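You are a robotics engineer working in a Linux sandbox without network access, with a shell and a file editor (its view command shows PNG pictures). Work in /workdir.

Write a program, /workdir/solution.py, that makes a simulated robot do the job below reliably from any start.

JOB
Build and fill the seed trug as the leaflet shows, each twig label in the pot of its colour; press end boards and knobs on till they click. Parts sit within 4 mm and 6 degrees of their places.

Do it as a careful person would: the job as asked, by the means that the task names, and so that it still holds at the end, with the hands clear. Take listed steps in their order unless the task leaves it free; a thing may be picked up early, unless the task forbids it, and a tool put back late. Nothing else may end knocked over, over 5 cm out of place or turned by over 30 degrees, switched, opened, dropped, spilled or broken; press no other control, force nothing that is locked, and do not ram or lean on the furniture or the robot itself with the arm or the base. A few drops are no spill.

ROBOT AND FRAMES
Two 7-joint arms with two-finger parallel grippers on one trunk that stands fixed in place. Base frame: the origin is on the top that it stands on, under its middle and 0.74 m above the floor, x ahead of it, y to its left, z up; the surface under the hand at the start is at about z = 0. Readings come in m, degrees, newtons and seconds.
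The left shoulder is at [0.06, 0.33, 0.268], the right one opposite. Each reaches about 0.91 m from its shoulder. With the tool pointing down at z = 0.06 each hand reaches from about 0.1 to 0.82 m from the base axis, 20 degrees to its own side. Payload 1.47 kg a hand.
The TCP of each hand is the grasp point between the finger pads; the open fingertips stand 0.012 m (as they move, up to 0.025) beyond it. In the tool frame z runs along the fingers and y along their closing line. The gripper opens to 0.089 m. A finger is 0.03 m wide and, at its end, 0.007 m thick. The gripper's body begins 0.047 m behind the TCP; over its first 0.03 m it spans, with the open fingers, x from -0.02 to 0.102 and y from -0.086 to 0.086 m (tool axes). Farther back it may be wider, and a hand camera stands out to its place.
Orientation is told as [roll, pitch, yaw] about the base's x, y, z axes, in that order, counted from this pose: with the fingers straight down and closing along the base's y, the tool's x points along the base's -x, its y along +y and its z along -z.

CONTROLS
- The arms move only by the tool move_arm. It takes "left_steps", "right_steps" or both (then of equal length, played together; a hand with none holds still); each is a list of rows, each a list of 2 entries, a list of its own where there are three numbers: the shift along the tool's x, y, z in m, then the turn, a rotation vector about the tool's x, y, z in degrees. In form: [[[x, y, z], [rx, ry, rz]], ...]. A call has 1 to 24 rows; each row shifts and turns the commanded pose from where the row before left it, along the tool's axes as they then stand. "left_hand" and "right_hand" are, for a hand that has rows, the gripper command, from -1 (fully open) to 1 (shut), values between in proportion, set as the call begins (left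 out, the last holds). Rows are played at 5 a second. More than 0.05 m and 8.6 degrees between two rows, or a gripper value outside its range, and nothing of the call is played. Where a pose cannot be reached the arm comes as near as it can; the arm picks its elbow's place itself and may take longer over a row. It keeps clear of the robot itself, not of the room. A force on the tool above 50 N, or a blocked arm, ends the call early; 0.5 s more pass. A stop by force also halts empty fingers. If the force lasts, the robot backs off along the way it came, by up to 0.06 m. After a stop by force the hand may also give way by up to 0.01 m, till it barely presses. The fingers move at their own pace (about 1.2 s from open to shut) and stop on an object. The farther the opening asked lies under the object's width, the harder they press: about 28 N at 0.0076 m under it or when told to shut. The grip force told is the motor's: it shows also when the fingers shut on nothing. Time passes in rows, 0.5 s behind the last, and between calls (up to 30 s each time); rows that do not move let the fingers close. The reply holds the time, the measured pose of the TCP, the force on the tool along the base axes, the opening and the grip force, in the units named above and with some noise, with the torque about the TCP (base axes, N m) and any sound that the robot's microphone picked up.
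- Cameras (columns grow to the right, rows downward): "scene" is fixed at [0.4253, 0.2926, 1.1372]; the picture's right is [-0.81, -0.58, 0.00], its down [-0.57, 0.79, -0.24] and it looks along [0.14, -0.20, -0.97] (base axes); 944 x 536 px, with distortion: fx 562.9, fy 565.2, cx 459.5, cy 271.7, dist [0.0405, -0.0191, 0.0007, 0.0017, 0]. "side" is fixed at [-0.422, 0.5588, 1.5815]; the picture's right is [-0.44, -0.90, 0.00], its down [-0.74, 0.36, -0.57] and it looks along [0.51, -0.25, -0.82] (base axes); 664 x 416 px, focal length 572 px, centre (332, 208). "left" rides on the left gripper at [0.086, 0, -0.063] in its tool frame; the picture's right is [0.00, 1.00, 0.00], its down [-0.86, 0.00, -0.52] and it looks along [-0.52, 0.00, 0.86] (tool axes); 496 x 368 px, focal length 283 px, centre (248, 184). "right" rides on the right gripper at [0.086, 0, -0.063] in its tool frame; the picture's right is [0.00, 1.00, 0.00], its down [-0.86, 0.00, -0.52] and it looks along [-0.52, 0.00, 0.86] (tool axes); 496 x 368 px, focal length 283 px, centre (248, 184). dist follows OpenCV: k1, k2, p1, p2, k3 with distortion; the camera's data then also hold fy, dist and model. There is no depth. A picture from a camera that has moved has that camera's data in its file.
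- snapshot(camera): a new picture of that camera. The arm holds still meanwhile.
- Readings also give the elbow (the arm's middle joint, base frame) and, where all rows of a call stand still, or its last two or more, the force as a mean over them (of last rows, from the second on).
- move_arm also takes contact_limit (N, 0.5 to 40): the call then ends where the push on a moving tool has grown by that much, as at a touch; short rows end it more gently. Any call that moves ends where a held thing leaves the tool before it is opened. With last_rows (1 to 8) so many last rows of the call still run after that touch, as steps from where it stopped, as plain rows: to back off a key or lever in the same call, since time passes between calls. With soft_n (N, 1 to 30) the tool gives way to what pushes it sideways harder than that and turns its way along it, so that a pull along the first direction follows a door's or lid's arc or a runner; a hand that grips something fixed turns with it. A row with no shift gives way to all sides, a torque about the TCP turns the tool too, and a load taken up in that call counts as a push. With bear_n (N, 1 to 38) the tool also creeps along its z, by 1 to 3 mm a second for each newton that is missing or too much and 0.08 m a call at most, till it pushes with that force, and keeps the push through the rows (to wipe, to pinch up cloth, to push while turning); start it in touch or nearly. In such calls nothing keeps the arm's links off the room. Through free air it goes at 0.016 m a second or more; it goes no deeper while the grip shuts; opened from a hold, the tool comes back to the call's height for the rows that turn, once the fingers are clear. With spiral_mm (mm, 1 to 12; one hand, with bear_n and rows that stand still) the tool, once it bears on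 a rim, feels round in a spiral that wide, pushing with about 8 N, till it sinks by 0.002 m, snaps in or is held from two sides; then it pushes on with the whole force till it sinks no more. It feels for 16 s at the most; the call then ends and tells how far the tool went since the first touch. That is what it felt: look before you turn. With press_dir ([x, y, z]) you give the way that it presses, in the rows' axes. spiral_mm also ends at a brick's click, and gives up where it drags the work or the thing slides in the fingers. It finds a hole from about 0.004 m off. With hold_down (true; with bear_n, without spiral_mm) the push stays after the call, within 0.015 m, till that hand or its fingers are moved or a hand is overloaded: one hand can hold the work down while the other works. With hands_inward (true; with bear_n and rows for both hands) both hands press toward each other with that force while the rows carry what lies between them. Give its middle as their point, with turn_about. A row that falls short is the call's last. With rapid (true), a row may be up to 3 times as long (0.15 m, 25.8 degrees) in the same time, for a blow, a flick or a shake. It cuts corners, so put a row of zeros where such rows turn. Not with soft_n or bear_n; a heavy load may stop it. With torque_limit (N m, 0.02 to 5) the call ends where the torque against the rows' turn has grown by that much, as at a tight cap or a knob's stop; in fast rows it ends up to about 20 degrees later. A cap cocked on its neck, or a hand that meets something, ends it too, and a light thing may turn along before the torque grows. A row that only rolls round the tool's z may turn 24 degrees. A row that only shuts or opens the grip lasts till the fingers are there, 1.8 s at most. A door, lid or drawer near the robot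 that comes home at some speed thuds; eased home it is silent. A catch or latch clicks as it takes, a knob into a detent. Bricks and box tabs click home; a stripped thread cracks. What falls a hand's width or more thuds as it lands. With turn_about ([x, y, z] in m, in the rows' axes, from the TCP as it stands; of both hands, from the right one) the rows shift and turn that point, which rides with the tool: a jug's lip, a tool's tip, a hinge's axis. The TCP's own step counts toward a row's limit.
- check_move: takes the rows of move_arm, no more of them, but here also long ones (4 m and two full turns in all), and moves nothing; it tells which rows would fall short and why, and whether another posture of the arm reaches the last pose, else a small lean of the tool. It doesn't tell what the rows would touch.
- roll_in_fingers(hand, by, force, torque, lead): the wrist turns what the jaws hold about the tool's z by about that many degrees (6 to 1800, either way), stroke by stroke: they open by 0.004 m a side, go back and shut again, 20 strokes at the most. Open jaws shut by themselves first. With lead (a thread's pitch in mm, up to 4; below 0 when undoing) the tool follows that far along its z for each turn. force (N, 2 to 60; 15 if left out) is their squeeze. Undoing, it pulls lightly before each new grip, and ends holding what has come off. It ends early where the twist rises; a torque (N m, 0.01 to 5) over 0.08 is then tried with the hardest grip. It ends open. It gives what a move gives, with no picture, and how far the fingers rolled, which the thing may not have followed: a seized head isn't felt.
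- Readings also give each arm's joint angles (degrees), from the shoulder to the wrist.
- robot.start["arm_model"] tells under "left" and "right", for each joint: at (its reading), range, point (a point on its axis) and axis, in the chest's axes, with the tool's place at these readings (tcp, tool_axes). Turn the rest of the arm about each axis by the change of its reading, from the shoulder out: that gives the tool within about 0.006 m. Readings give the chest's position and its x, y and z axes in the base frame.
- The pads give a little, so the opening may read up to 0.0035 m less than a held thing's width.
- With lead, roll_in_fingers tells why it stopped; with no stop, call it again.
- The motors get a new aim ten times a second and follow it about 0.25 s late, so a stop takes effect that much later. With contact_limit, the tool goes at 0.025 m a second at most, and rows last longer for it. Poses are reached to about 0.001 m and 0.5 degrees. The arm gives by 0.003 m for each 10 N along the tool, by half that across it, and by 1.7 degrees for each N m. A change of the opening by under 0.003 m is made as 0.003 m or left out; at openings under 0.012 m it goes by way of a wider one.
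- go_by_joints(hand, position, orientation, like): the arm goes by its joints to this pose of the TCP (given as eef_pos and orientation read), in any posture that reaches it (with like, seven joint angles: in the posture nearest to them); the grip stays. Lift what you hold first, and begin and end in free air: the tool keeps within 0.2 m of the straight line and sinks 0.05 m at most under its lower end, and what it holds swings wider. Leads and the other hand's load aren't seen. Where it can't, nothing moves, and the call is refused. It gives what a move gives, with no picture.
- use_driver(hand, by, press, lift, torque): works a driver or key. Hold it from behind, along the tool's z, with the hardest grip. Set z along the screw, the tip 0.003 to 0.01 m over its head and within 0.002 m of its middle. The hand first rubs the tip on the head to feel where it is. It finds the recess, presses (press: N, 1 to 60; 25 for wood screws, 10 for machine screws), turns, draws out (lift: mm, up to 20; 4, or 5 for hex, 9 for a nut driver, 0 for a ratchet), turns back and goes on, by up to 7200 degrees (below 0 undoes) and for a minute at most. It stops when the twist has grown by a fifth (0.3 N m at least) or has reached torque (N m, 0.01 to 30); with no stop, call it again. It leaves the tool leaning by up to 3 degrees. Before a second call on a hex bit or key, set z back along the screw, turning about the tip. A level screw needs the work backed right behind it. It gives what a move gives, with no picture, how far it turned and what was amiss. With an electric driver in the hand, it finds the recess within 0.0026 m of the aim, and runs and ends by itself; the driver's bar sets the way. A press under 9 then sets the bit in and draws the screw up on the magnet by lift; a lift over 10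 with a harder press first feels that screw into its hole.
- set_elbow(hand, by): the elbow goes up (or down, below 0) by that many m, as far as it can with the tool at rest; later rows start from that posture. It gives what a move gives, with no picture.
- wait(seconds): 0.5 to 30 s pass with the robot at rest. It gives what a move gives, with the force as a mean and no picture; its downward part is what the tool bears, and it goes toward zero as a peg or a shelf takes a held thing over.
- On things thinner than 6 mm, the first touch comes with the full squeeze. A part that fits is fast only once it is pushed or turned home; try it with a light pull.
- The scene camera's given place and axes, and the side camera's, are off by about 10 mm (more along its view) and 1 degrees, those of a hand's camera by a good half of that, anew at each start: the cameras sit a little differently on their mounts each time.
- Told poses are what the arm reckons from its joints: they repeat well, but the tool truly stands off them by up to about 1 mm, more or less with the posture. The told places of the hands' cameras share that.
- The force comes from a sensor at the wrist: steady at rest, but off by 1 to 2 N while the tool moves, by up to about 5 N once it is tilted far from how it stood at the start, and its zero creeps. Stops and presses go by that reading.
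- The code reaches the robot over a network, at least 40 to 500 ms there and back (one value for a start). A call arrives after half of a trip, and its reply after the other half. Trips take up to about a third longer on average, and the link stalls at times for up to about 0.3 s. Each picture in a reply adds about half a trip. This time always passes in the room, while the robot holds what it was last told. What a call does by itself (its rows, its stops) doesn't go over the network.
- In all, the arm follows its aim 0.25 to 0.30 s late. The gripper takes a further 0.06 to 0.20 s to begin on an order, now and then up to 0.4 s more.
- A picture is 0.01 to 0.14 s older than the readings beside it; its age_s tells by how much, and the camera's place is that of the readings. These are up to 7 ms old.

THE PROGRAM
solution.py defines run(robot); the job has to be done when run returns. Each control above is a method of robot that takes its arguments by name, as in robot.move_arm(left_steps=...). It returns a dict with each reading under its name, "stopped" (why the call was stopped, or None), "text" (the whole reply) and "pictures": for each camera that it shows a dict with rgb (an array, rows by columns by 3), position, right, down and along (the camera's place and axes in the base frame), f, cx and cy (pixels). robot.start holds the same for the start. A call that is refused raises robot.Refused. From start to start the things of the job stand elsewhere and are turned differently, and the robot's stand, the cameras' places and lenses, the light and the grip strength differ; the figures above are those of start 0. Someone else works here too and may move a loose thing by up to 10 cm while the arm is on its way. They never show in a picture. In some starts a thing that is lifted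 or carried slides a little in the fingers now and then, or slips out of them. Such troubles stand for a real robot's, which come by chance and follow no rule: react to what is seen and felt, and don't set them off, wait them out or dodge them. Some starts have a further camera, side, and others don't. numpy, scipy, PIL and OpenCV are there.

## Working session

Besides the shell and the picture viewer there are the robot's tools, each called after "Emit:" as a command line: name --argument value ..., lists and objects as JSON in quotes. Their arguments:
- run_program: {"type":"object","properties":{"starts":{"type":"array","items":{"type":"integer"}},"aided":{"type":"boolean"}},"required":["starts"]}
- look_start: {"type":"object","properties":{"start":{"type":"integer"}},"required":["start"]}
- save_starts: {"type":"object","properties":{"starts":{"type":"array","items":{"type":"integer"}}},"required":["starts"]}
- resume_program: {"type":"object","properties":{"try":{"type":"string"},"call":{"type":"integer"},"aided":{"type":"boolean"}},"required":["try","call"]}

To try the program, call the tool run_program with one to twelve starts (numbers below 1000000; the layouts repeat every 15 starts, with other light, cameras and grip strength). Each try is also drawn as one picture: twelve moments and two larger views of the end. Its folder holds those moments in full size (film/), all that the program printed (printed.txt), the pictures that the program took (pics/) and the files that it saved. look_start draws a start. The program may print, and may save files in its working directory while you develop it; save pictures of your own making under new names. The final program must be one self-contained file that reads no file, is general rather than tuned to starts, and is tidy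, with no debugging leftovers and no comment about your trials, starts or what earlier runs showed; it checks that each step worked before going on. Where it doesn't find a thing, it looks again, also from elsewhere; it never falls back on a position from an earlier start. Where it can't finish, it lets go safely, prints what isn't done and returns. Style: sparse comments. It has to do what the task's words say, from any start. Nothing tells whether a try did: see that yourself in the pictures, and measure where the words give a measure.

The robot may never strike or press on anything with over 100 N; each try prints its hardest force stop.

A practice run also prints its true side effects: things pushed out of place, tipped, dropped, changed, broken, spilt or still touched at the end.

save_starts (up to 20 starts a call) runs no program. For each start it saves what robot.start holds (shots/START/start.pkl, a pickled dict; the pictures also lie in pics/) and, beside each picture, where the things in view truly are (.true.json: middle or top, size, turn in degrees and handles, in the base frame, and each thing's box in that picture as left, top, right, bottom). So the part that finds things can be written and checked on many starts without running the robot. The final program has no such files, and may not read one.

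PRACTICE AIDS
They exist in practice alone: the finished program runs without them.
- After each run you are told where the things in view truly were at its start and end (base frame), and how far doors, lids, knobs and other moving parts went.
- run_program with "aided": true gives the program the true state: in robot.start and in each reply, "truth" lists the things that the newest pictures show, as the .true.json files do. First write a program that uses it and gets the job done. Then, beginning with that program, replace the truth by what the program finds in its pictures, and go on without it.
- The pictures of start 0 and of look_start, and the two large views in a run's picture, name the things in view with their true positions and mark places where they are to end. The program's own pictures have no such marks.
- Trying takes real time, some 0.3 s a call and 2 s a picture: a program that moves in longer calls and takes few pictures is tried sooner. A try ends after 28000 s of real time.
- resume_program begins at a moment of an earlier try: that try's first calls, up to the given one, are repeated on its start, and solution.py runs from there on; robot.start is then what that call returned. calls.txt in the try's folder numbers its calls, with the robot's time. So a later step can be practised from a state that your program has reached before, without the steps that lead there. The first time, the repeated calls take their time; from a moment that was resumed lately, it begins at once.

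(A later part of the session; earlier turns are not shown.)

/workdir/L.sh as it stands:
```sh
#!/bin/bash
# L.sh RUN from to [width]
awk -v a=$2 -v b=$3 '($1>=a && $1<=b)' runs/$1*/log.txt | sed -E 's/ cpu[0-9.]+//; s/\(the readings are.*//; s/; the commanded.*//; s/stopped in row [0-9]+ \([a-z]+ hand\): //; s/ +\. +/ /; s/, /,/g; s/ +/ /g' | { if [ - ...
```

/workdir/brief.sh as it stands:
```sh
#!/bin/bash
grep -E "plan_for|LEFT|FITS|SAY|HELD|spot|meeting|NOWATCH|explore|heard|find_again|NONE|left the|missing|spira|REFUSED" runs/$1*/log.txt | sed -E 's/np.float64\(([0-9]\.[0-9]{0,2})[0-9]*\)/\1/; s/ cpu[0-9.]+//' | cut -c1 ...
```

Emit:
run_program --starts '[130,131,132,133,134,135,136,137,138,139,140,141]' --aided true

```text
start 130: the program ran to its end; ended at 1528 s after 650 calls; force stops 0; side effects: none; picture: runs/046_start130/film.png
truly, at the start (base frame, m): trug floor middle [0.486, 0.111, 0.016], turned -74.0 degrees; side slat middle [0.185, -0.118, 0.029], turned -178.0 degrees; side slat middle [0.187, -0.17, 0.029], turned -178.0 degrees; pot plate middle [0.802, -0.015, 0.012], turned 170.0 degrees; red thumb pot middle [0.87, 0.284, 0.023], turned -122.0 degrees; red twig label middle [0.224, -0.023, 0.049], turned 174.0 degrees; yellow thumb pot middle [0.233, 0.292, 0.023], turned -61.0 degrees; yellow twig label middle [0.104, -0.012, 0.049], turned 174.0 degrees; blue thumb pot middle [0.331, 0.064, 0.023], turned 1.0 degrees; blue twig label middle [0.303, -0.031, 0.049], turned 174.0 degrees; purple thumb pot middle [0.239, 0.095, 0.023], turned -123.0 degrees; purple twig label middle [0.144, -0.016, 0.049], turned 174.0 degrees; white thumb pot middle [0.668, 0.186, 0.023], turned 145.0 degrees; white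 twig label middle [0.184, -0.02, 0.049], turned 174.0 degrees; green thumb pot middle [0.69, 0.314, 0.023], turned 147.0 degrees; green twig label middle [0.264, -0.027, 0.049], turned 174.0 degrees
truly, at the end (base frame, m): trug floor middle [0.486, 0.111, 0.016], turned -74.0 degrees; side slat middle [0.553, 0.131, 0.033], turned -74.0 degrees; side slat middle [0.419, 0.092, 0.033], turned -74.0 degrees; pot plate middle [0.486, 0.111, 0.035], turned 106.0 degrees; red thumb pot middle [0.501, 0.184, 0.037], turned -44.0 degrees; red twig label middle [0.502, 0.184, 0.07], turned -166.0 degrees; yellow thumb pot middle [0.521, 0.121, 0.037], turned 150.0 degrees; yellow twig label middle [0.521, 0.121, 0.07], turned 172.0 degrees; blue thumb pot middle [0.539, 0.057, 0.037], turned -107.0 degrees; blue twig label middle [0.539, 0.056, 0.07], turned 158.0 degrees; purple thumb pot middle [0.433, 0.165, 0.037], turned -113.0 degrees; purple twig label middle [0.433, 0.165, 0.07], turned -179.0 degrees; white thumb pot middle [0.453, 0.102, 0.037], turned 143.0 degrees; white twig label middle [0.453, 0.101, 0.07], turned -158.0 degrees; green thumb pot middle [0.471, 0.037, 0.037], turned 79.0 degrees; green twig label middle [0.47, 0.038, 0.07], turned -164.0 degrees
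handle: the handle is no longer over its place
The trug is built and filled.
TRUE board x0, slat x2 1.0/0, plate x1 0.0/0, b pot x6 1.4/0, label x6 1.7/0, andle x0, knob x0
real 1340 s cpu 209 s

start 131: the program ran to its end; ended at 1175 s after 633 calls; force stops 0; side effects: none; picture: runs/046_start131/film.png
truly, at the start (base frame, m): trug floor middle [0.434, -0.115, 0.016], turned -106.0 degrees; side slat middle [0.673, 0.095, 0.029], turned -17.0 degrees; side slat middle [0.688, 0.145, 0.029], turned -17.0 degrees; pot plate middle [0.194, 0.025, 0.012], turned 4.0 degrees; red thumb pot middle [0.093, -0.209, 0.023], turned 171.0 degrees; red twig label middle [0.692, -0.031, 0.049], turned 11.0 degrees; yellow thumb pot middle [0.709, -0.267, 0.023], turned 166.0 degrees; yellow twig label middle [0.809, -0.007, 0.049], turned 12.0 degrees; blue thumb pot middle [0.635, -0.197, 0.023], turned -87.0 degrees; blue twig label middle [0.613, -0.046, 0.049], turned 11.0 degrees; purple thumb pot middle [0.715, -0.163, 0.023], turned -77.0 degrees; purple twig label middle [0.77, -0.015, 0.049], turned 12.0 degrees; white thumb pot middle [0.082, -0.104, 0.023], turned 125.0 degrees; white twig label middle [0.731, -0.023, 0.049], turned 12.0 degrees; green thumb pot middle [0.258, -0.181, 0.023], turned 33.0 degrees; green twig label middle [0.653, -0.039, 0.049], turned 12.0 degrees
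truly, at the end (base frame, m): trug floor middle [0.433, -0.116, 0.016], turned -106.0 degrees; side slat middle [0.501, -0.134, 0.033], turned -106.0 degrees; side slat middle [0.366, -0.097, 0.033], turned -106.0 degrees; pot plate middle [0.434, -0.116, 0.035], turned -106.0 degrees; red thumb pot middle [0.485, -0.062, 0.037], turned 98.0 degrees; red twig label middle [0.485, -0.063, 0.07], turned 77.0 degrees; yellow thumb pot middle [0.467, -0.126, 0.037], turned 145.0 degrees; yellow twig label middle [0.467, -0.126, 0.07], turned 50.0 degrees; blue thumb pot middle [0.449, -0.19, 0.037], turned -32.0 degrees; blue twig label middle [0.449, -0.189, 0.07], turned 19.0 degrees; purple thumb pot middle [0.419, -0.043, 0.037], turned -109.0 degrees; purple twig label middle [0.418, -0.043, 0.07], turned -1.0 degrees; white thumb pot middle [0.399, -0.106, 0.037], turned -157.0 degrees; white twig label middle [0.4, -0.106, 0.07], turned -1.0 degrees; green thumb pot middle [0.382, -0.17, 0.037], turned 6.0 degrees; green twig label middle [0.382, -0.169, 0.07], turned 15.0 degrees
red pot: the red pot is not where it was
handle: the handle is not where it was
The trug is built and filled.
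TRUE board x0, slat x2 1.5/0, plate x1 1.0/0, b pot x6 1.5/0, label x6 1.2/0, andle x0, knob x0
real 1218 s cpu 191 s

start 132: the program ran to its end; ended at 1326 s after 660 calls; force stops 0; side effects: none; picture: runs/046_start132/film.png
truly, at the start (base frame, m): trug floor middle [0.478, 0.02, 0.016], turned -178.0 degrees; side slat middle [0.208, -0.049, 0.029], turned 172.0 degrees; side slat middle [0.201, -0.101, 0.029], turned 172.0 degrees; pot plate middle [0.79, -0.004, 0.012], turned 164.0 degrees; red thumb pot middle [0.822, 0.213, 0.023], turned 95.0 degrees; red twig label middle [0.226, 0.027, 0.049], turned 174.0 degrees; yellow thumb pot middle [0.385, 0.18, 0.023], turned -106.0 degrees; yellow twig label middle [0.106, 0.039, 0.049], turned 174.0 degrees; blue thumb pot middle [0.197, 0.218, 0.023], turned -119.0 degrees; blue twig label middle [0.305, 0.019, 0.049], turned 174.0 degrees; purple thumb pot middle [0.088, 0.117, 0.023], turned 16.0 degrees; purple twig label middle [0.146, 0.035, 0.049], turned 174.0 degrees; white thumb pot middle [0.622, 0.237, 0.023], turned -128.0 degrees; white twig label middle [0.186, 0.031, 0.049], turned 174.0 degrees; green thumb pot middle [0.488, 0.244, 0.023], turned 174.0 degrees; green twig label middle [0.265, 0.023, 0.049], turned 174.0 degrees
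truly, at the end (base frame, m): trug floor middle [0.478, 0.019, 0.016], turned -178.0 degrees; side slat middle [0.476, 0.09, 0.033], turned -178.0 degrees; side slat middle [0.481, -0.051, 0.033], turned -178.0 degrees; pot plate middle [0.478, 0.02, 0.035], turned -177.0 degrees; red thumb pot middle [0.545, -0.012, 0.037], turned 72.0 degrees; red twig label middle [0.545, -0.012, 0.07], turned -118.0 degrees; yellow thumb pot middle [0.481, -0.015, 0.037], turned -83.0 degrees; yellow twig label middle [0.479, -0.015, 0.07], turned 161.0 degrees; blue thumb pot middle [0.413, -0.018, 0.037], turned -70.0 degrees; blue twig label middle [0.413, -0.019, 0.07], turned 162.0 degrees; purple thumb pot middle [0.543, 0.058, 0.037], turned -13.0 degrees; purple twig label middle [0.543, 0.058, 0.07], turned 101.0 degrees; white thumb pot middle [0.477, 0.054, 0.037], turned -131.0 degrees; white twig label middle [0.478, 0.053, 0.07], turned 124.0 degrees; green thumb pot middle [0.411, 0.052, 0.037], turned 80.0 degrees; green twig label middle [0.409, 0.052, 0.07], turned 134.0 degrees
The trug is built and filled.
TRUE board x0, slat x2 1.1/0, plate x1 1.0/0, b pot x6 2.0/0, label x6 1.8/3, andle x0, knob x0
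real 1313 s cpu 218 s

start 133: the program ran to its end; ended at 1258 s after 672 calls; force stops 0; side effects: none; picture: runs/046_start133/film.png
truly, at the start (base frame, m): trug floor middle [0.602, 0.011, 0.016], turned 178.0 degrees; side slat middle [0.3, -0.044, 0.029], turned -171.0 degrees; side slat middle [0.309, -0.095, 0.029], turned -171.0 degrees; pot plate middle [0.864, 0.022, 0.012], turned 169.0 degrees; red thumb pot middle [0.733, 0.185, 0.023], turned 136.0 degrees; red twig label middle [0.285, 0.038, 0.049], turned 179.0 degrees; yellow thumb pot middle [0.36, 0.104, 0.023], turned 86.0 degrees; yellow twig label middle [0.165, 0.04, 0.049], turned 179.0 degrees; blue thumb pot middle [0.433, 0.032, 0.023], turned 93.0 degrees; blue twig label middle [0.365, 0.037, 0.049], turned 179.0 degrees; purple thumb pot middle [0.392, 0.249, 0.023], turned -86.0 degrees; purple twig label middle [0.205, 0.039, 0.049], turned 179.0 degrees; white thumb pot middle [0.497, 0.216, 0.023], turned -116.0 degrees; white twig label middle [0.245, 0.038, 0.049], turned 179.0 degrees; green thumb pot middle [0.579, 0.155, 0.023], turned 88.0 degrees; green twig label middle [0.325, 0.037, 0.049], turned 179.0 degrees
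truly, at the end (base frame, m): trug floor middle [0.601, 0.011, 0.016], turned 179.0 degrees; side slat middle [0.6, -0.059, 0.033], turned 179.0 degrees; side slat middle [0.603, 0.081, 0.033], turned 179.0 degrees; pot plate middle [0.601, 0.011, 0.035], turned 179.0 degrees; red thumb pot middle [0.666, -0.025, 0.037], turned 111.0 degrees; red twig label middle [0.666, -0.025, 0.07], turned -97.0 degrees; yellow thumb pot middle [0.601, -0.023, 0.037], turned 45.0 degrees; yellow twig label middle [0.601, -0.023, 0.07], turned 112.0 degrees; blue thumb pot middle [0.534, -0.023, 0.037], turned 63.0 degrees; blue twig label middle [0.534, -0.024, 0.07], turned 119.0 degrees; purple thumb pot middle [0.669, 0.044, 0.037], turned -98.0 degrees; purple twig label middle [0.669, 0.043, 0.07], turned -160.0 degrees; white thumb pot middle [0.602, 0.044, 0.037], turned -105.0 degrees; white twig label middle [0.601, 0.044, 0.07], turned 103.0 degrees; green thumb pot middle [0.535, 0.047, 0.037], turned 52.0 degrees; green twig label middle [0.534, 0.047, 0.07], turned 116.0 degrees
The trug is built and filled.
TRUE board x0, slat x2 0.9/0, plate x1 0.0/0, b pot x6 2.0/0, label x6 2.3/0, andle x0, knob x0
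real 1276 s cpu 222 s

start 134: the program ran to its end; ended at 1197 s after 627 calls; force stops 0; side effects: none; picture: runs/046_start134/film.png
truly, at the start (base frame, m): trug floor middle [0.49, 0.181, 0.016], turned 116.0 degrees; side slat middle [0.209, -0.042, 0.029], turned -177.0 degrees; side slat middle [0.212, -0.094, 0.029], turned -177.0 degrees; pot plate middle [0.745, -0.015, 0.012], turned 179.0 degrees; red thumb pot middle [0.712, 0.322, 0.023], turned -111.0 degrees; red twig label middle [0.194, 0.053, 0.049], turned 178.0 degrees; yellow thumb pot middle [0.282, 0.176, 0.023], turned -175.0 degrees; yellow twig label middle [0.074, 0.057, 0.049], turned 178.0 degrees; blue thumb pot middle [0.416, -0.016, 0.023], turned 85.0 degrees; blue twig label middle [0.274, 0.049, 0.049], turned 178.0 degrees; purple thumb pot middle [0.156, 0.186, 0.023], turned -20.0 degrees; purple twig label middle [0.114, 0.056, 0.049], turned 178.0 degrees; white thumb pot middle [0.897, -0.065, 0.023], turned 27.0 degrees; white twig label middle [0.154, 0.054, 0.049], turned 178.0 degrees; green thumb pot middle [0.829, 0.177, 0.023], turned -24.0 degrees; green twig label middle [0.234, 0.051, 0.049], turned 178.0 degrees
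truly, at the end (base frame, m): trug floor middle [0.49, 0.181, 0.016], turned 116.0 degrees; side slat middle [0.428, 0.15, 0.033], turned 116.0 degrees; side slat middle [0.553, 0.212, 0.033], turned -64.0 degrees; pot plate middle [0.491, 0.181, 0.035], turned -64.0 degrees; red thumb pot middle [0.489, 0.107, 0.037], turned -139.0 degrees; red twig label middle [0.487, 0.107, 0.07], turned 48.0 degrees; yellow thumb pot middle [0.46, 0.166, 0.037], turned 162.0 degrees; yellow twig label middle [0.46, 0.166, 0.07], turned -160.0 degrees; blue thumb pot middle [0.43, 0.226, 0.037], turned 144.0 degrees; blue twig label middle [0.43, 0.226, 0.07], turned 121.0 degrees; purple thumb pot middle [0.552, 0.137, 0.037], turned -106.0 degrees; purple twig label middle [0.553, 0.137, 0.07], turned 64.0 degrees; white thumb pot middle [0.522, 0.197, 0.037], turned 18.0 degrees; white twig label middle [0.522, 0.197, 0.07], turned -156.0 degrees; green thumb pot middle [0.493, 0.256, 0.037], turned 65.0 degrees; green twig label middle [0.492, 0.257, 0.07], turned -168.0 degrees
The trug is built and filled.
TRUE board x0, slat x2 1.2/0, plate x1 1.0/0, b pot x6 1.7/0, label x6 2.6/4, andle x0, knob x0
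real 1187 s cpu 186 s

start 135: the program ran to its end; ended at 1190 s after 621 calls; force stops 0; side effects: none; picture: runs/046_start135/film.png
truly, at the start (base frame, m): trug floor middle [0.509, 0.02, 0.016], turned 0.0 degrees; side slat middle [0.189, -0.046, 0.029], turned 174.0 degrees; side slat middle [0.183, -0.098, 0.029], turned 174.0 degrees; pot plate middle [0.772, -0.035, 0.012], turned 177.0 degrees; red thumb pot middle [0.835, 0.201, 0.023], turned 154.0 degrees; red twig label middle [0.207, 0.035, 0.049], turned 173.0 degrees; yellow thumb pot middle [0.1, 0.133, 0.023], turned -73.0 degrees; yellow twig label middle [0.088, 0.05, 0.049], turned 173.0 degrees; blue thumb pot middle [0.229, -0.213, 0.023], turned -89.0 degrees; blue twig label middle [0.286, 0.025, 0.049], turned 173.0 degrees; purple thumb pot middle [0.216, 0.153, 0.023], turned 89.0 degrees; purple twig label middle [0.128, 0.045, 0.049], turned 173.0 degrees; white thumb pot middle [0.503, 0.222, 0.023], turned 51.0 degrees; white twig label middle [0.167, 0.04, 0.049], turned 173.0 degrees; green thumb pot middle [0.62, 0.287, 0.023], turned 168.0 degrees; green twig label middle [0.247, 0.03, 0.049], turned 173.0 degrees
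truly, at the end (base frame, m): trug floor middle [0.507, 0.02, 0.016], turned -1.0 degrees; side slat middle [0.507, 0.09, 0.033], turned 179.0 degrees; side slat middle [0.506, -0.05, 0.033], turned 179.0 degrees; pot plate middle [0.506, 0.02, 0.035], turned 179.0 degrees; red thumb pot middle [0.441, 0.055, 0.037], turned -19.0 degrees; red twig label middle [0.441, 0.056, 0.07], turned 129.0 degrees; yellow thumb pot middle [0.507, 0.056, 0.037], turned -128.0 degrees; yellow twig label middle [0.506, 0.056, 0.07], turned -168.0 degrees; blue thumb pot middle [0.572, 0.054, 0.037], turned -12.0 degrees; blue twig label middle [0.573, 0.054, 0.07], turned 106.0 degrees; purple thumb pot middle [0.439, -0.014, 0.037], turned 119.0 degrees; purple twig label middle [0.439, -0.014, 0.07], turned 103.0 degrees; white thumb pot middle [0.506, -0.015, 0.037], turned 57.0 degrees; white twig label middle [0.506, -0.016, 0.07], turned 107.0 degrees; green thumb pot middle [0.572, -0.016, 0.037], turned 76.0 degrees; green twig label middle [0.571, -0.017, 0.07], turned 145.0 degrees
The trug is built and filled.
TRUE board x0, slat x2 1.3/0, plate x1 1.0/0, b pot x6 1.6/0, label x6 1.9/0, andle x0, knob x0
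real 1241 s cpu 199 s

start 136: the program ran to its end; ended at 1431 s after 634 calls; force stops 0; side effects: none; picture: runs/046_start136/film.png
truly, at the start (base frame, m): trug floor middle [0.496, 0.037, 0.016], turned 174.0 degrees; side slat middle [0.193, -0.119, 0.029], turned 171.0 degrees; side slat middle [0.185, -0.17, 0.029], turned 171.0 degrees; pot plate middle [0.755, -0.022, 0.012], turned 180.0 degrees; red thumb pot middle [0.859, 0.095, 0.023], turned -100.0 degrees; red twig label middle [0.247, -0.037, 0.049], turned -180.0 degrees; yellow thumb pot middle [0.459, 0.231, 0.023], turned -129.0 degrees; yellow twig label middle [0.127, -0.038, 0.049], turned -180.0 degrees; blue thumb pot middle [0.276, 0.287, 0.023], turned -94.0 degrees; blue twig label middle [0.327, -0.037, 0.049], turned -180.0 degrees; purple thumb pot middle [0.252, 0.16, 0.023], turned 23.0 degrees; purple twig label middle [0.167, -0.038, 0.049], turned -180.0 degrees; white thumb pot middle [0.668, 0.266, 0.023], turned -144.0 degrees; white twig label middle [0.207, -0.038, 0.049], turned -180.0 degrees; green thumb pot middle [0.717, 0.145, 0.023], turned 153.0 degrees; green twig label middle [0.287, -0.037, 0.049], turned -180.0 degrees
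truly, at the end (base frame, m): trug floor middle [0.496, 0.035, 0.016], turned 173.0 degrees; side slat middle [0.488, -0.034, 0.033], turned 173.0 degrees; side slat middle [0.505, 0.105, 0.033], turned 173.0 degrees; pot plate middle [0.495, 0.036, 0.035], turned 173.0 degrees; red thumb pot middle [0.559, -0.007, 0.037], turned -121.0 degrees; red twig label middle [0.56, -0.007, 0.07], turned -175.0 degrees; yellow thumb pot middle [0.493, 0.0, 0.037], turned -116.0 degrees; yellow twig label middle [0.493, -0.001, 0.07], turned 172.0 degrees; blue thumb pot middle [0.427, 0.008, 0.037], turned -62.0 degrees; blue twig label middle [0.428, 0.008, 0.07], turned -171.0 degrees; purple thumb pot middle [0.564, 0.063, 0.037], turned -13.0 degrees; purple twig label middle [0.564, 0.062, 0.07], turned -174.0 degrees; white thumb pot middle [0.501, 0.069, 0.037], turned -136.0 degrees; white twig label middle [0.5, 0.068, 0.07], turned -179.0 degrees; green thumb pot middle [0.434, 0.078, 0.037], turned 78.0 degrees; green twig label middle [0.434, 0.076, 0.07], turned -167.0 degrees
The trug is built and filled.
TRUE board x0, slat x2 1.0/0, plate x1 1.4/0, b pot x6 2.2/0, label x6 2.9/3, andle x0, knob x0
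real 1308 s cpu 208 s

start 137: the program ran to its end; ended at 1816 s after 887 calls; force stops 0; side effects: none; picture: runs/046_start137/film.png
truly, at the start (base frame, m): trug floor middle [0.487, 0.025, 0.016], turned -178.0 degrees; side slat middle [0.198, -0.038, 0.029], turned 176.0 degrees; side slat middle [0.195, -0.09, 0.029], turned 176.0 degrees; pot plate middle [0.746, -0.041, 0.012], turned -180.0 degrees; red thumb pot middle [0.664, 0.1, 0.023], turned -39.0 degrees; red twig label middle [0.238, 0.041, 0.049], turned 169.0 degrees; yellow thumb pot middle [0.442, 0.183, 0.023], turned -71.0 degrees; yellow twig label middle [0.12, 0.064, 0.049], turned 169.0 degrees; blue thumb pot middle [0.208, 0.241, 0.023], turned 140.0 degrees; blue twig label middle [0.316, 0.025, 0.049], turned 169.0 degrees; purple thumb pot middle [0.305, -0.145, 0.023], turned 11.0 degrees; purple twig label middle [0.159, 0.056, 0.049], turned 169.0 degrees; white thumb pot middle [0.606, 0.207, 0.023], turned -84.0 degrees; white twig label middle [0.198, 0.048, 0.049], turned 169.0 degrees; green thumb pot middle [0.912, 0.132, 0.023], turned -4.0 degrees; green twig label middle [0.277, 0.033, 0.049], turned 169.0 degrees
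truly, at the end (base frame, m): trug floor middle [0.487, 0.025, 0.016], turned -178.0 degrees; side slat middle [0.485, 0.095, 0.033], turned -178.0 degrees; side slat middle [0.489, -0.045, 0.033], turned -178.0 degrees; pot plate middle [0.487, 0.025, 0.035], turned -178.0 degrees; red thumb pot middle [0.554, -0.008, 0.037], turned -72.0 degrees; red twig label middle [0.553, -0.008, 0.07], turned 150.0 degrees; yellow thumb pot middle [0.489, -0.008, 0.037], turned 128.0 degrees; yellow twig label middle [0.49, -0.008, 0.07], turned 113.0 degrees; blue thumb pot middle [0.421, -0.012, 0.037], turned -166.0 degrees; blue twig label middle [0.316, 0.025, 0.049], turned 169.0 degrees; purple thumb pot middle [0.553, 0.062, 0.037], turned 22.0 degrees; purple twig label middle [0.159, 0.056, 0.049], turned 169.0 degrees; white thumb pot middle [0.485, 0.06, 0.037], turned -120.0 degrees; white twig label middle [0.198, 0.048, 0.049], turned 169.0 degrees; green thumb pot middle [0.419, 0.058, 0.037], turned -38.0 degrees; green twig label middle [0.277, 0.033, 0.049], turned 169.0 degrees
blue label: the blue label is not where it was
blue label: the blue label was not found
blue label: the blue label was not found
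blue label: the blue label was not found
blue label: the blue label was not found
Stopped: gave up on the blue label.
Not done: blue label, purple label, white label, green label, handle, knob, knob.
TRUE board x0, slat x2 0.7/0, plate x1 0.0/0, b pot x6 2.1/0, label x2 2.7/0, andle x0, knob x0
real 1801 s cpu 509 s

start 138: the program ran to its end; ended at 1136 s after 613 calls; force stops 0; side effects: none; picture: runs/046_start138/film.png
truly, at the start (base frame, m): trug floor middle [0.456, 0.104, 0.016], turned -88.0 degrees; side slat middle [0.192, -0.037, 0.029], turned 179.0 degrees; side slat middle [0.191, -0.089, 0.029], turned 179.0 degrees; pot plate middle [0.737, 0.013, 0.012], turned -165.0 degrees; red thumb pot middle [0.867, 0.168, 0.023], turned -97.0 degrees; red twig label middle [0.196, 0.066, 0.049], turned -179.0 degrees; yellow thumb pot middle [0.236, 0.156, 0.023], turned 157.0 degrees; yellow twig label middle [0.076, 0.064, 0.049], turned -179.0 degrees; blue thumb pot middle [0.13, -0.196, 0.023], turned 86.0 degrees; blue twig label middle [0.276, 0.067, 0.049], turned -179.0 degrees; purple thumb pot middle [0.221, 0.276, 0.023], turned 23.0 degrees; purple twig label middle [0.116, 0.065, 0.049], turned -179.0 degrees; white thumb pot middle [0.737, 0.19, 0.023], turned -103.0 degrees; white twig label middle [0.156, 0.066, 0.049], turned -179.0 degrees; green thumb pot middle [0.602, 0.192, 0.023], turned -141.0 degrees; green twig label middle [0.236, 0.067, 0.049], turned -179.0 degrees
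truly, at the end (base frame, m): trug floor middle [0.456, 0.104, 0.016], turned -87.0 degrees; side slat middle [0.526, 0.107, 0.033], turned -87.0 degrees; side slat middle [0.386, 0.1, 0.033], turned -87.0 degrees; pot plate middle [0.456, 0.104, 0.035], turned -87.0 degrees; red thumb pot middle [0.487, 0.171, 0.037], turned -31.0 degrees; red twig label middle [0.487, 0.171, 0.07], turned 139.0 degrees; yellow thumb pot middle [0.49, 0.105, 0.037], turned 134.0 degrees; yellow twig label middle [0.49, 0.104, 0.07], turned -166.0 degrees; blue thumb pot middle [0.495, 0.039, 0.037], turned 136.0 degrees; blue twig label middle [0.497, 0.039, 0.07], turned 138.0 degrees; purple thumb pot middle [0.418, 0.168, 0.037], turned -28.0 degrees; purple twig label middle [0.417, 0.167, 0.07], turned 146.0 degrees; white thumb pot middle [0.42, 0.102, 0.037], turned -99.0 degrees; white twig label middle [0.42, 0.102, 0.07], turned 132.0 degrees; green thumb pot middle [0.424, 0.036, 0.037], turned 178.0 degrees; green twig label middle [0.424, 0.035, 0.07], turned 126.0 degrees
handle: the handle is not where it was
The trug is built and filled.
TRUE board x0, slat x2 0.8/0, plate x1 0.0/0, b pot x6 1.3/0, label x6 2.8/3, andle x0, knob x0
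real 1175 s cpu 186 s

start 139: the program ran to its end; ended at 1231 s after 632 calls; force stops 0; side effects: none; picture: runs/046_start139/film.png
truly, at the start (base frame, m): trug floor middle [0.475, 0.032, 0.016], turned -179.0 degrees; side slat middle [0.199, -0.074, 0.029], turned -167.0 degrees; side slat middle [0.21, -0.124, 0.029], turned -167.0 degrees; pot plate middle [0.743, -0.072, 0.012], turned 168.0 degrees; red thumb pot middle [0.843, -0.24, 0.023], turned -87.0 degrees; red twig label middle [0.222, 0.035, 0.049], turned 166.0 degrees; yellow thumb pot middle [0.434, 0.292, 0.023], turned 154.0 degrees; yellow twig label middle [0.106, 0.064, 0.049], turned 166.0 degrees; blue thumb pot middle [0.136, 0.195, 0.023], turned 119.0 degrees; blue twig label middle [0.3, 0.015, 0.049], turned 166.0 degrees; purple thumb pot middle [0.337, 0.213, 0.023], turned 96.0 degrees; purple twig label middle [0.145, 0.054, 0.049], turned 166.0 degrees; white thumb pot middle [0.602, 0.192, 0.023], turned 179.0 degrees; white twig label middle [0.184, 0.044, 0.049], turned 166.0 degrees; green thumb pot middle [0.729, 0.149, 0.023], turned 135.0 degrees; green twig label middle [0.261, 0.025, 0.049], turned 166.0 degrees
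truly, at the end (base frame, m): trug floor middle [0.475, 0.033, 0.016], turned -179.0 degrees; side slat middle [0.474, 0.103, 0.033], turned -179.0 degrees; side slat middle [0.476, -0.038, 0.033], turned -179.0 degrees; pot plate middle [0.475, 0.033, 0.035], turned -179.0 degrees; red thumb pot middle [0.543, -0.002, 0.037], turned -98.0 degrees; red twig label middle [0.542, -0.002, 0.07], turned 134.0 degrees; yellow thumb pot middle [0.476, -0.003, 0.037], turned 136.0 degrees; yellow twig label middle [0.477, -0.003, 0.07], turned 130.0 degrees; blue thumb pot middle [0.409, -0.004, 0.037], turned -154.0 degrees; blue twig label middle [0.409, -0.004, 0.07], turned 136.0 degrees; purple thumb pot middle [0.541, 0.067, 0.037], turned 56.0 degrees; purple twig label middle [0.541, 0.068, 0.07], turned 107.0 degrees; white thumb pot middle [0.475, 0.068, 0.037], turned -167.0 degrees; white twig label middle [0.475, 0.068, 0.07], turned 109.0 degrees; green thumb pot middle [0.408, 0.066, 0.037], turned 39.0 degrees; green twig label middle [0.407, 0.066, 0.07], turned 109.0 degrees
handle: the handle is not where it was
handle: the handle is not where it was
The trug is built and filled.
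TRUE board x0, slat x2 1.0/0, plate x1 0.0/0, b pot x6 2.2/0, label x6 1.7/0, andle x0, knob x0
real 1201 s cpu 189 s

start 140: the program ran to its end; ended at 1271 s after 651 calls; force stops 0; side effects: none; picture: runs/046_start140/film.png
truly, at the start (base frame, m): trug floor middle [0.425, -0.017, 0.016], turned -3.0 degrees; side slat middle [0.713, 0.062, 0.029], turned -9.0 degrees; side slat middle [0.721, 0.114, 0.029], turned -9.0 degrees; pot plate middle [0.164, 0.023, 0.012], turned 6.0 degrees; red thumb pot middle [0.011, -0.114, 0.023], turned -25.0 degrees; red twig label middle [0.701, -0.043, 0.049], turned 5.0 degrees; yellow thumb pot middle [0.431, -0.192, 0.023], turned -23.0 degrees; yellow twig label middle [0.821, -0.032, 0.049], turned 5.0 degrees; blue thumb pot middle [0.536, -0.23, 0.023], turned -35.0 degrees; blue twig label middle [0.621, -0.051, 0.049], turned 5.0 degrees; purple thumb pot middle [0.779, -0.255, 0.023], turned 0.0 degrees; purple twig label middle [0.781, -0.036, 0.049], turned 5.0 degrees; white thumb pot middle [0.213, -0.169, 0.023], turned -144.0 degrees; white twig label middle [0.741, -0.04, 0.049], turned 5.0 degrees; green thumb pot middle [0.181, -0.304, 0.023], turned 55.0 degrees; green twig label middle [0.661, -0.047, 0.049], turned 5.0 degrees
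truly, at the end (base frame, m): trug floor middle [0.425, -0.017, 0.016], turned -3.0 degrees; side slat middle [0.422, -0.087, 0.033], turned -3.0 degrees; side slat middle [0.428, 0.053, 0.033], turned -3.0 degrees; pot plate middle [0.425, -0.017, 0.035], turned -3.0 degrees; red thumb pot middle [0.36, 0.022, 0.037], turned -6.0 degrees; red twig label middle [0.361, 0.022, 0.07], turned 1.0 degrees; yellow thumb pot middle [0.427, 0.018, 0.037], turned -19.0 degrees; yellow twig label middle [0.427, 0.019, 0.07], turned 10.0 degrees; blue thumb pot middle [0.493, 0.015, 0.037], turned 48.0 degrees; blue twig label middle [0.493, 0.015, 0.07], turned 78.0 degrees; purple thumb pot middle [0.357, -0.049, 0.037], turned 139.0 degrees; purple twig label middle [0.357, -0.05, 0.07], turned 142.0 degrees; white thumb pot middle [0.423, -0.051, 0.037], turned 172.0 degrees; white twig label middle [0.423, -0.052, 0.07], turned 3.0 degrees; green thumb pot middle [0.489, -0.055, 0.037], turned -149.0 degrees; green twig label middle [0.488, -0.055, 0.07], turned 70.0 degrees
The trug is built and filled.
TRUE board x0, slat x2 0.8/0, plate x1 0.0/0, b pot x6 1.1/0, label x6 1.5/0, andle x0, knob x0
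real 1248 s cpu 200 s

start 141: the program ran to its end; ended at 370 s after 199 calls; force stops 0; side effects: tg plate is still touched; picture: runs/046_start141/film.png
truly, at the start (base frame, m): trug floor middle [0.488, 0.125, 0.016], turned -172.0 degrees; side slat middle [0.222, -0.049, 0.029], turned 178.0 degrees; side slat middle [0.22, -0.101, 0.029], turned 178.0 degrees; pot plate middle [0.769, -0.028, 0.012], turned -171.0 degrees; red thumb pot middle [0.844, 0.216, 0.023], turned 81.0 degrees; red twig label middle [0.214, 0.032, 0.049], turned -178.0 degrees; yellow thumb pot middle [0.196, 0.23, 0.023], turned -122.0 degrees; yellow twig label middle [0.094, 0.028, 0.049], turned -178.0 degrees; blue thumb pot middle [0.21, -0.207, 0.023], turned 44.0 degrees; blue twig label middle [0.294, 0.035, 0.049], turned -178.0 degrees; purple thumb pot middle [0.287, 0.208, 0.023], turned -121.0 degrees; purple twig label middle [0.134, 0.029, 0.049], turned -178.0 degrees; white thumb pot middle [0.663, 0.276, 0.023], turned -62.0 degrees; white twig label middle [0.174, 0.031, 0.049], turned -178.0 degrees; green thumb pot middle [0.748, 0.139, 0.023], turned -115.0 degrees; green twig label middle [0.254, 0.034, 0.049], turned -178.0 degrees
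truly, at the end (base frame, m): trug floor middle [0.488, 0.124, 0.016], turned -172.0 degrees; side slat middle [0.48, 0.194, 0.033], turned -173.0 degrees; side slat middle [0.498, 0.055, 0.033], turned -172.0 degrees; pot plate middle [0.224, -0.698, 0.259], turned 114.0 degrees; red thumb pot middle [0.844, 0.216, 0.023], turned 81.0 degrees; red twig label middle [0.214, 0.032, 0.049], turned -178.0 degrees; yellow thumb pot middle [0.196, 0.23, 0.023], turned -122.0 degrees; yellow twig label middle [0.094, 0.028, 0.049], turned -178.0 degrees; blue thumb pot middle [0.21, -0.207, 0.023], turned 44.0 degrees; blue twig label middle [0.294, 0.035, 0.049], turned -178.0 degrees; purple thumb pot middle [0.287, 0.208, 0.023], turned -121.0 degrees; purple twig label middle [0.134, 0.029, 0.049], turned -178.0 degrees; white thumb pot middle [0.663, 0.276, 0.023], turned -62.0 degrees; white twig label middle [0.174, 0.031, 0.049], turned -178.0 degrees; green thumb pot middle [0.748, 0.139, 0.023], turned -115.0 degrees; green twig label middle [0.254, 0.034, 0.049], turned -178.0 degrees
plate: no place to put the pot plate down
pot plate: the pot plate cannot be put in as it is held
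pot plate: no place to put the pot plate down
pot plate: the pot plate cannot be put in as it is held
pot plate: no place to put the pot plate down
pot plate: the pot plate cannot be put in as it is held
pot plate: no place to put the pot plate down
pot plate: the pot plate cannot be put in as it is held
pot plate: no place to put the pot plate down
pot plate: the pot plate cannot be put in as it is held
pot plate: no place to put the pot plate down
pot plate: the pot plate cannot be put in as it is held
pot plate: no place to put the pot plate down
pot plate: the pot plate cannot be put in as it is held
pot plate: no place to put the pot plate down
pot plate: the pot plate cannot be put in as it is held
pot plate: no place to put the pot plate down
pot plate: the pot plate cannot be put in as it is held
pot plate: no place to put the pot plate down
pot plate: the pot plate cannot be put in as it is held
pot plate: no place to put the pot plate down
pot plate: the pot plate cannot be put in as it is held
pot plate: no place to put the pot plate down
pot plate: the pot plate cannot be put in as it is held
pot plate: no place to put the pot plate down
pot plate: the pot plate cannot be put in as it is held
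pot plate: no place to put the pot plate down
pot plate: the pot plate cannot be put in as it is held
pot plate: no place to put the pot plate down
pot plate: the pot plate cannot be put in as it is held
pot plate: no place to put the pot plate down
pot plate: the pot plate cannot be put in as it is held
pot plate: no place to put the pot plate down
pot plate: the pot plate cannot be put in as it is held
pot plate: no place to put the pot plate down
pot plate: the pot plate cannot be put in as it is held
pot plate: no place to put the pot plate down
pot plate: the pot plate cannot be put in as it is held
pot plate: no place to put the pot plate down
pot plate: the pot plate cannot be put in as it is held
pot plate: no place to put the pot plate down
pot plate: the pot plate cannot be put in as it is held
pot plate: no place to put the pot plate down
Stopped: gave up on the pot plate.
Not done: pot plate, red pot, yellow pot, blue pot, purple pot, white pot, green pot, red label, yellow label, blue label, purple label, white label, green label, handle, knob, knob.
TRUE board x0, slat x2 1.9/0, plate x0, b pot x0, label x0, andle x0, knob x0
real 470 s cpu 83 s
```

```bash
cd /workdir && ./brief.sh 046_start141 200 | grep -E "plate" | head -12; Q=1 ./L.sh 046_start141 176 199 150 | grep -v PIC | head -24; echo; ./brief.sh 046_start137 170 | grep -E -A22 "plan_for blue label" | head -40
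```

```text
146 plan_for pot plate right tilt 15 cost 1.3 (768.0 -27.4 8.8 y9.1 l0.1) 
155 HELD pot plate slide [-0.3 -0.1 0.6 | -0.1 0.2 -0.0] sup [[0.94, 100.0]]
162 HELD pot plate slide [0.2 0.4 0.0 | 0.5 -0.0 0.1] sup [[0.72, 112.0], [0.97, 99.0]] carrier [0.2 0.1 0.0 | -0.0 -0.0 -0.1] [[0.82, 192.0], [0.79, 112.0]]
165 HELD pot plate slide [0.6 0.2 0.5 | 0.6 -0.1 -0.0] sup [[0.88, 137.0], [1.0, 99.0]] carrier [-0.1 0.3 0.0 | 0.0 -0.0 0.0] [[0.81, 191.0], [0.79, 92.0]]
170 HELD pot plate slide [2.7 0.2 -0.7 | -0.2 -7.2 0.1] sup [[0.98, 171.0], [0.97, 99.0]] carrier [-0.1 0.0 0.1 | -0.0 0.0 -0.2] [[0.91, 128.0], [0.4, 43.0]]
196 go_b r 0 t365 [532.1,-424.8,449.0] F [0.1,0.1,-0.7] w28.5 q [-5,6,-3,73,-6,101,25] miss3 
197 go_b r 0 t368 [143.7,-516.0,616.7] F [0.3,-0.4,-1.1] w28.5 q [-63,-10,-2,52,0,148,0] miss3 
198 go_b r 0 t370 [225.0,-698.8,276.1] F [0.3,-0.2,-1.0] w28.5 q [-60,-6,-6,114,-1,82,0] miss6 

459 plan_for blue label right tilt 0 cost 0.2 (198.4 49.6 4.9 y168.9 l0.1) 
463 find_again slat rack True (196.7 -58.9 -0.3 y176.4 l0.1)
471 spot blue label n2 0.41 (408.4 -53.3 54.4 y-171.8 l34.7) blue pot
473 spot blue label n3 0.36 (198.4 49.6 5.0 y168.9 l0.2) label holder
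475 spot blue label n4 0.36 (198.3 49.5 5.0 y168.8 l0.2) label holder
477 find_again slat rack False (196.1 -62.9 -0.3 y176.6 l0.1)
477 spot blue label n5 0.37 (198.1 49.5 5.0 y168.8 l0.2) label holder
479 find_again slat rack False (196.1 -62.9 -0.3 y176.6 l0.1)
481 find_again slat rack True (195.3 -58.1 -0.3 y176.4 l0.1)
511 find_again slat rack True (196.5 -62.1 -0.3 y176.5 l0.1)
514 find_again slat rack False (196.1 -62.9 -0.3 y176.6 l0.1)
517 spot blue label n2 0.37 (198.4 49.4 4.9 y168.8 l0.2) label holder
522 spot blue label n3 0.41 (198.6 49.4 4.9 y168.9 l0.2) label holder
524 spot blue label n4 0.40 (198.6 49.3 4.9 y168.9 l0.2) label holder
526 find_again slat rack False (196.1 -62.9 -0.3 y176.6 l0.1)
526 spot blue label n5 0.40 (198.6 49.3 4.9 y168.9 l0.2) label holder
534 find_again leaflet False (475.7 -308.9 -0.3 y-179.8 l0.0)
543 find_again label holder False (218.3 45.6 -0.1 y168.8 l0.2)
543 find_again knob True (164.2 -136.5 -0.1 y0.6 l0.0)
543 find_again plate stand False (745.4 -40.3 -0.1 y-0.1 l0.1)
543 spot blue label n2 0.49 (197.8 50.4 4.9 y168.8 l0.2) label holder
546 spot blue label n3 0.46 (198.1 49.4 4.8 y168.8 l0.2) label holder
548 spot blue label n4 0.45 (198.3 49.5 4.8 y168.8 l0.2) label holder
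```

```bash
cd /workdir && Q=1 ./L.sh 046_start141 160 196 150 | cut -c1-140 | head -48; cat src/70_grips.py
```

```text
160 go_b l 0 t310 [488.8,283.4,227.7] F [1.4,0.6,1.1] w88.9 q [-33,1,17,124,47,77,54] miss17 
161 PIC left
162 PIC right
162 find_again knob False (529.8 -21.0 -0.1 y-2.0 l0.0)
162 HELD pot plate slide [0.2 0.4 0.0 | 0.5 -0.0 0.1] sup [[0.72,112.0],[0.97,99.0]] carrier [0.2 0.1 0.0 | -0.0 -0.0 -0.1] [[0.82,192.0],[0
163 move r 12 conta=6 t314 [482.5,124.0,177.4] F [-0.1,-0.4,-1.1] w28.5 q [51,24,-1,98,-13,48,50] 
164 PIC left
165 PIC right
165 HELD pot plate slide [0.6 0.2 0.5 | 0.6 -0.1 -0.0] sup [[0.88,137.0],[1.0,99.0]] carrier [-0.1 0.3 0.0 | 0.0 -0.0 0.0] [[0.81,191.0],[0.
166 move r 5 conta=6 t316 [481.3,123.0,176.8] F [0.0,-0.2,-1.0] w28.5 q [51,24,-1,98,-14,48,51] 
167 move r 15 conta=5 t320 [480.5,124.0,126.7] F [0.4,0.0,-0.8] w28.5 q [51,27,-1,101,-15,41,53] 
168 move r 15 conta=5 t324 [482.3,122.6,79.5] F [0.0,0.1,0.8] w28.5 q [51,32,-2,102,-17,36,55] 
169 PIC left
170 PIC right
170 HELD pot plate slide [2.7 0.2 -0.7 | -0.2 -7.2 0.1] sup [[0.98,171.0],[0.97,99.0]] carrier [-0.1 0.0 0.1 | -0.0 0.0 -0.2] [[0.91,128.0],
171 move r 17 t329 [482.8,122.6,211.5] F [0.2,0.0,-0.9] w28.5 q [50,22,0,94,-13,54,50] 
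172 go_b l 0 t332 [225.1,698.5,275.9] F [0.2,-0.1,-0.3] w88.9 q [-63,-6,-3,114,0,82,0] miss3 
173 PIC scene
174 PIC scene
175 PIC scene
176 PIC scene
177 PIC scene
178 PIC scene
179 PIC scene
180 PIC scene
181 PIC scene
182 PIC scene
183 PIC scene
184 PIC scene
185 PIC scene
186 PIC scene
187 PIC scene
188 PIC scene
189 PIC scene
190 PIC scene
191 PIC scene
192 PIC scene
193 PIC scene
194 PIC scene
195 PIC scene
196 go_b r 0 t365 [532.1,-424.8,449.0] F [0.1,0.1,-0.7] w28.5 q [-5,6,-3,73,-6,101,25] miss3 
# ---------------------------------------------------------------- choosing a grip

HEIGHTS = np.array([0, 0.008, 0.02, 0.035, 0.05, 0.07, 0.095, 0.125, 0.16, 0.2, 0.25])
TILTS = (0, 10, -10, 20, -20, 30, -30, 40, -40, 50, -50, 60, -60)


class Grasp:
    """A way to hold a part: the tool's pose in the part's frame, and the openings (given in mm) round it.

    With a lean the tool comes a little askew, and the part rights itself between the pads as they shut.
    A grasp that is not firm takes a board by its edges, where it may stay askew.
    """

    def __init__(self, point, pad, width, tilt, cost=0.0, yaw=0.0, spare=16.0, lean=0.0, roll=0.0, firm=True):
        self.width, self.wide, self.loose, self.firm = width * MM, (width + spare) * MM, (width + 9) * MM, firm
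        tips = (shift(*np.multiply(point, MM)) @ turn("x", roll) @ turn("z", yaw) @ FINGERS_DOWN @ turn("y", tilt)
                @ shift(z=pad * MM))
        back = shift(z=-tip_reach(self.width))
        self.pose = tips @ back
        self.entry = raised(tips, (self.wide / 2 + 0.002) * abs(np.sin(np.radians(lean)))) @ turn("x", lean) @ back
        self.lean, self.cost = lean, cost + min(abs(tilt), 90) / 20 + abs(lean) / 2


def off_table(height, pad, tilt):
    return max(height, 1.8 + pad * np.cos(np.radians(tilt)) + 15.3 * abs(np.sin(np.radians(tilt))))


def all_round(point, width, tilts, cost, pads=(6, 2.5, -1), **options):
    """Grasps at a point from either side, tilted within a range."""
    return [Grasp(point, pad, width, tilt, cost + (pads[0] - pad) / 2.5, **options)
            for pad in pads for tilt in range(-165, 181, 15) if tilts[0] <= abs(tilt) <= tilts[1]]


def across(z, width):
    """Grasps over the height of a long part that lies on its side."""
    return [grasp for x in (20, -20, 40, -40, 60, -60, 80, -80) for roll in (90, -90)
            for grasp in all_round((x, 0, z), width, (0, 30), 4 + abs(abs(x) - 40) / 40, roll=roll, firm=False)]


PLATE_WEBS = ((0, 0, 0, 29, 0), (66, 0, 0, 29, 1.5), (-66, 0, 0, 29, 1.5),
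              *[(x, y, 90, 25, 1.5) for x in (33, -33) for y in (35, -35)])
PLATE_DIPS = (*[(tilt, z, 0) for tilt in (0, 8, 15, 20) for z in (-4, -1.5)], (30, 0.4, 5.5), (40, 2.6, 9.3),
              (0, 1, 0), (10, 3.6, 0), (20, 6.1, 5), (30, 8.6, 7))
GRASPS = {
    END: [Grasp((0, 0, z), 10, 10, tilt, (z - 87) / 20) for z in (87, 93, 99) for tilt in TILTS[:9]],
    SLAT: [Grasp((x, 0, 34 - pad), pad, 8, tilt, abs(x) / 30 + (9 - pad) / 2)
           for x in range(-96, 97, 12) for pad in (9, 5) for tilt in TILTS[:9] if not tilt or not x % 24],
    PLATE: [Grasp(apply(flat(x, y, z, yaw), (-lead * side, 0, 0)), 0, width, tilt * side, cost + (z + 4) / 3, yaw, 34)
            for x, y, yaw, width, cost in PLATE_WEBS for tilt, z, lead in PLATE_DIPS
            for side in ((1, -1) if tilt else (1,))],
    HANDLE: [Grasp((x, 0, off_table(0, 5, tilt)), 5, 22, tilt, abs(x) / 30, spare=20 - abs(lean) * 0.7, lean=lean)
             for x in (0, 25, -25, 50, -50, 75, -75, 95, -95) for tilt in TILTS[:9]
             for lean in (0, 7, -7, 11, -11, 15, -15) if abs(tilt) < 15 or not lean],
    POT: [Grasp((0, 0, 43), 6, 46.5, tilt, (16 - spare) / 4, spare=spare) for tilt in TILTS for spare in (16, 9)],
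    LABEL: [Grasp((0, 0, 78), 9, 9, tilt, spare=15) for tilt in TILTS],
    KNOB: [Grasp((0, 0, off_table(10, 6, tilt)), 6, 19.5, tilt, (20 - spare) / 8, spare=spare)
           for tilt in TILTS for spare in (20, 9)],
}
FALLEN_GRASPS = {
    END: [*all_round((0, 0, 129), 8, (0, 135), 4, yaw=90, firm=False),
          *all_round((0, 0, 124), 8, (0, 60), 4, yaw=90, firm=False),
          *all_round((0, 0, -17), 60, (90, 120), 3, yaw=90, firm=False),
          *all_round((0, 0, -7), 60, (135, 180), 3, yaw=90, firm=False),
          *[grasp for x in (35, -35) for grasp in all_round((x, 0, 50), 10, (45, 105), 2, [6])]],
    SLAT: across(17, 34) + [grasp for x in (40, -40, 80, -80) for grasp in all_round((x, 0, 4), 8, (135, 180), 3, [6])],
    HANDLE: across(6, 12),
    POT: [*[grasp for z, tilts in ((40, (75, 120)), (31, (120, 165))) for spare in (16, 9)
            for grasp in all_round((0, 0, z), 46.5, tilts, 5 - spare / 4, [6], spare=spare)],
          *[Grasp((0, 0, 23), pad, 46.5, 0, 9 - pad / 3, spare=11, roll=roll)
            for pad in (6, 1, -4) for roll in (90, -90)]],
    LABEL: [*[grasp for z in (69, 45, 20)
              for grasp in all_round((0, 0, z), 9, (60, 135), (69 - z) / 10, (6, 2.5), spare=15)],
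            *[Grasp((0, 0, z + 15 * way), pad, 9, side * (90 + tilt * way), (89 - z) / 10 + tilt / 8, spare=15)
              for z in (72, 45) for tilt, pad in ((15, -1.5), (30, -6), (45, -11.8))
              for way, side in itertools.product((1, -1), repeat=2)]],
    KNOB: [grasp for z, tilts in ((18, (60, 120)), (12, (60, 120)), (6, (135, 165)))
           for grasp in all_round((0, 0, z), 19.5, tilts, (18 - z) / 5)],
    PLATE: [],
}
FALLEN_GRASPS = {shape: [grasp for grasp in grasps
                         if hand_boxes(grasp.width + 2 * MM).at(grasp.pose).gaps(shape.solid).min() > 0.8 * MM]
                 for shape, grasps in FALLEN_GRASPS.items()}
PUSHES = {shape: [Grasp((0, 0, top), 0, 0, tilt, spare=0) for tilt in (0, 7, -7, 14, -14, 21, -21)]
          for shape, top in ((END, 136), (KNOB, 22))}
RISE = {END: 0.095, SLAT: 0.07, PLATE: 0.07, HANDLE: 0.05, POT: 0.07, LABEL: 0.07, KNOB: 0.05}


def pushes_on(thing):
    """Ways to set shut fingertips on the middle of a thing, however it lies."""
    middle = apply(thing.pose, thing.shape.skin()[0]).mean(0)
    pushes = []
    for yaw, tilt in itertools.product(range(0, 360, 20), (0, 15, -15, 30, -30)):
        push = Grasp((0, 0, 0), 0, 0, tilt, yaw=yaw, spare=0)
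        poses = inverse(thing.pose) @ [shift(*middle + UP * height) @ push.pose for height in np.arange(0, 0.1, MM)]
        push.pose = push.entry = poses[np.argmax(gaps_at(hand_boxes(0.0), poses, thing.shape.solid, 0.003) > 0.002)]
        pushes.append(push)
    return pushes


class Stand:
    """A tool pose at which a part is taken or left, with the pose above it from which the tool comes straight."""

    def __init__(self, part, tools, postures, cost):
        self.part, self.cost = part, cost
        self.tool, self.above, self.joints, self.joints_above = tools[0], tools[-1], postures[0], postures[-1]
        self.rise, self.up = apart(self.above, self.tool), unit((self.above - self.tool)[:3, 3])


class Access:
    """The stands from which the hands can take a thing at a pose, or leave it there.

    `elbow` is the gap that the arm's links have to keep from the obstacles.
    """

    def __init__(self, thing, pose, obstacles, taking=False, elbow=0.008, grace=0.0, flipped=False):
        self.thing, self.shape, self.taking, self.flipped = thing, thing.shape, taking, flipped
        self.obstacles, self.elbow, self.grace = obstacles.grown(-grace), elbow, grace
        self.own = thing.shape.solid.at(pose)
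        self.grasps = GRASPS[self.shape] + FALLEN_GRASPS[self.shape] * has_fallen(pose)
        self.poses = np.array([pose @ turn("z", yaw) for yaw in range(0, 360, thing.shape.repeat or 4)])
        self.stands = functools.cache(lambda hand, grasp: list(self.search(hand, grasp)))

    def open_to(self, hands):
        return any(self.stands(hand, grasp) for grasp in self.grasps for hand in hands)

    def search(self, hand, grasp):
        entry, opening = (grasp.entry, grasp.wide) if self.taking else (grasp.pose, grasp.loose)
        opened, carried = hand_boxes(opening), self.shape.boxes.at(inverse(entry))
        fingers, other = opened + finger_boxes(grasp.width), hand.other.body(hand.other.parked).grown(-self.grace)
        poses = self.poses[abs(self.poses[:, 2] @ grasp.pose[:, 1]) < 0.8]
        poses = poses[room(fingers, poses @ entry, Boxes()) > 0.0005 - self.grace]
        poses = poses[gaps_at(fingers, poses @ entry, self.obstacles, 0.002) > 0.0012]
        if not len(poses):
            return
        postures, fine = hand.arm.solve(poses @ entry, hand.arm.flipped_guess(poses @ entry) if self.flipped else None)
        fine = np.flatnonzero(fine & (hand.robot_room(postures, opened, other) > 0.008))
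        for k in fine[::len(fine) // 20 + 1]:
            closing = (poses[k] @ grasp.pose)[:3, 1] * self.taking
            column = np.array([raised(poses[k] @ entry, height, unit(UP - closing * closing[2])) for height in HEIGHTS])
            gap = gaps_at(fingers, column, self.obstacles, 0.015)
            joints, fine = hand.arm.solve(column, postures[k] if self.flipped else None)
            robot_room = hand.robot_room(joints, opened, other)
            elbow_room = np.minimum(robot_room, hand.arm_room(joints, self.obstacles) + 0.008 - self.elbow)
            fine &= (gap > 0.0012) & (elbow_room > 0.008) & (abs(joints[:, 6] - joints[0, 6]) < 90)
            fine &= gaps_at(opened, column, self.own, MM) > 0
            clear = np.minimum(gap, room(carried, column, self.obstacles, 0.015)).clip(None, 0.012)
            clear *= (HEIGHTS >= RISE[self.shape]) & np.logical_and.accumulate(fine)
            way = slice(clear.argmax() + 1)
            tight = (3 * ramp(gap[way].min(), 0.007, 0.001) + 2 * ramp(clear.max(), 0.012, 0.006)
                     + 3 * ramp(elbow_room[way].min(), 0.025, 0.008) + 6 * ramp(robot_room[way].min(), 0.013, 0.009))
            strain = (ramp(joints[way, 3].min(), 60, 25) + 2 * ramp(joints[way, 3].max(), 150, 165)
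                      + ramp(abs(joints[0, 6]), 130, 210) + 4 * abs(closing[2])
                      + 3 * ramp(lean_of(column[0]), 135, 70))
            dislike = hand.dislike(joints[way][-1])
            if clear.max() > 0.006 and dislike < 12:
                yield Stand(poses[k], column[way], joints[way], tight + strain + dislike)


class Plan:
    def __init__(self, thing, hand, grasp, take, leave):
        self.thing, self.hand, self.grasp, self.take = thing, hand, grasp, take
        turning = abs(take.joints - leave.joints).max() + abs(take.joints - hand.joints).max()
        self.cost = grasp.cost + take.cost + leave.cost + turning / 400


def cheapest(options):
    return min(filter(None, options), key=lambda option: option.cost, default=None)


def best_plan(hands, source, target, grasps=None):
    """The best hand and grasp to bring a thing from one pose to another, or None."""
    best = None
    for grasp in sorted(source.grasps if grasps is None else grasps, key=lambda grasp: grasp.cost):
        if best and grasp.cost > best.cost - 0.4:
            break
        best = cheapest([best] + [Plan(source.thing, hand, grasp, take, leave) for hand in hands
                                  for take in source.stands(hand, grasp) for leave in target.stands(hand, grasp)])
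    return best
```

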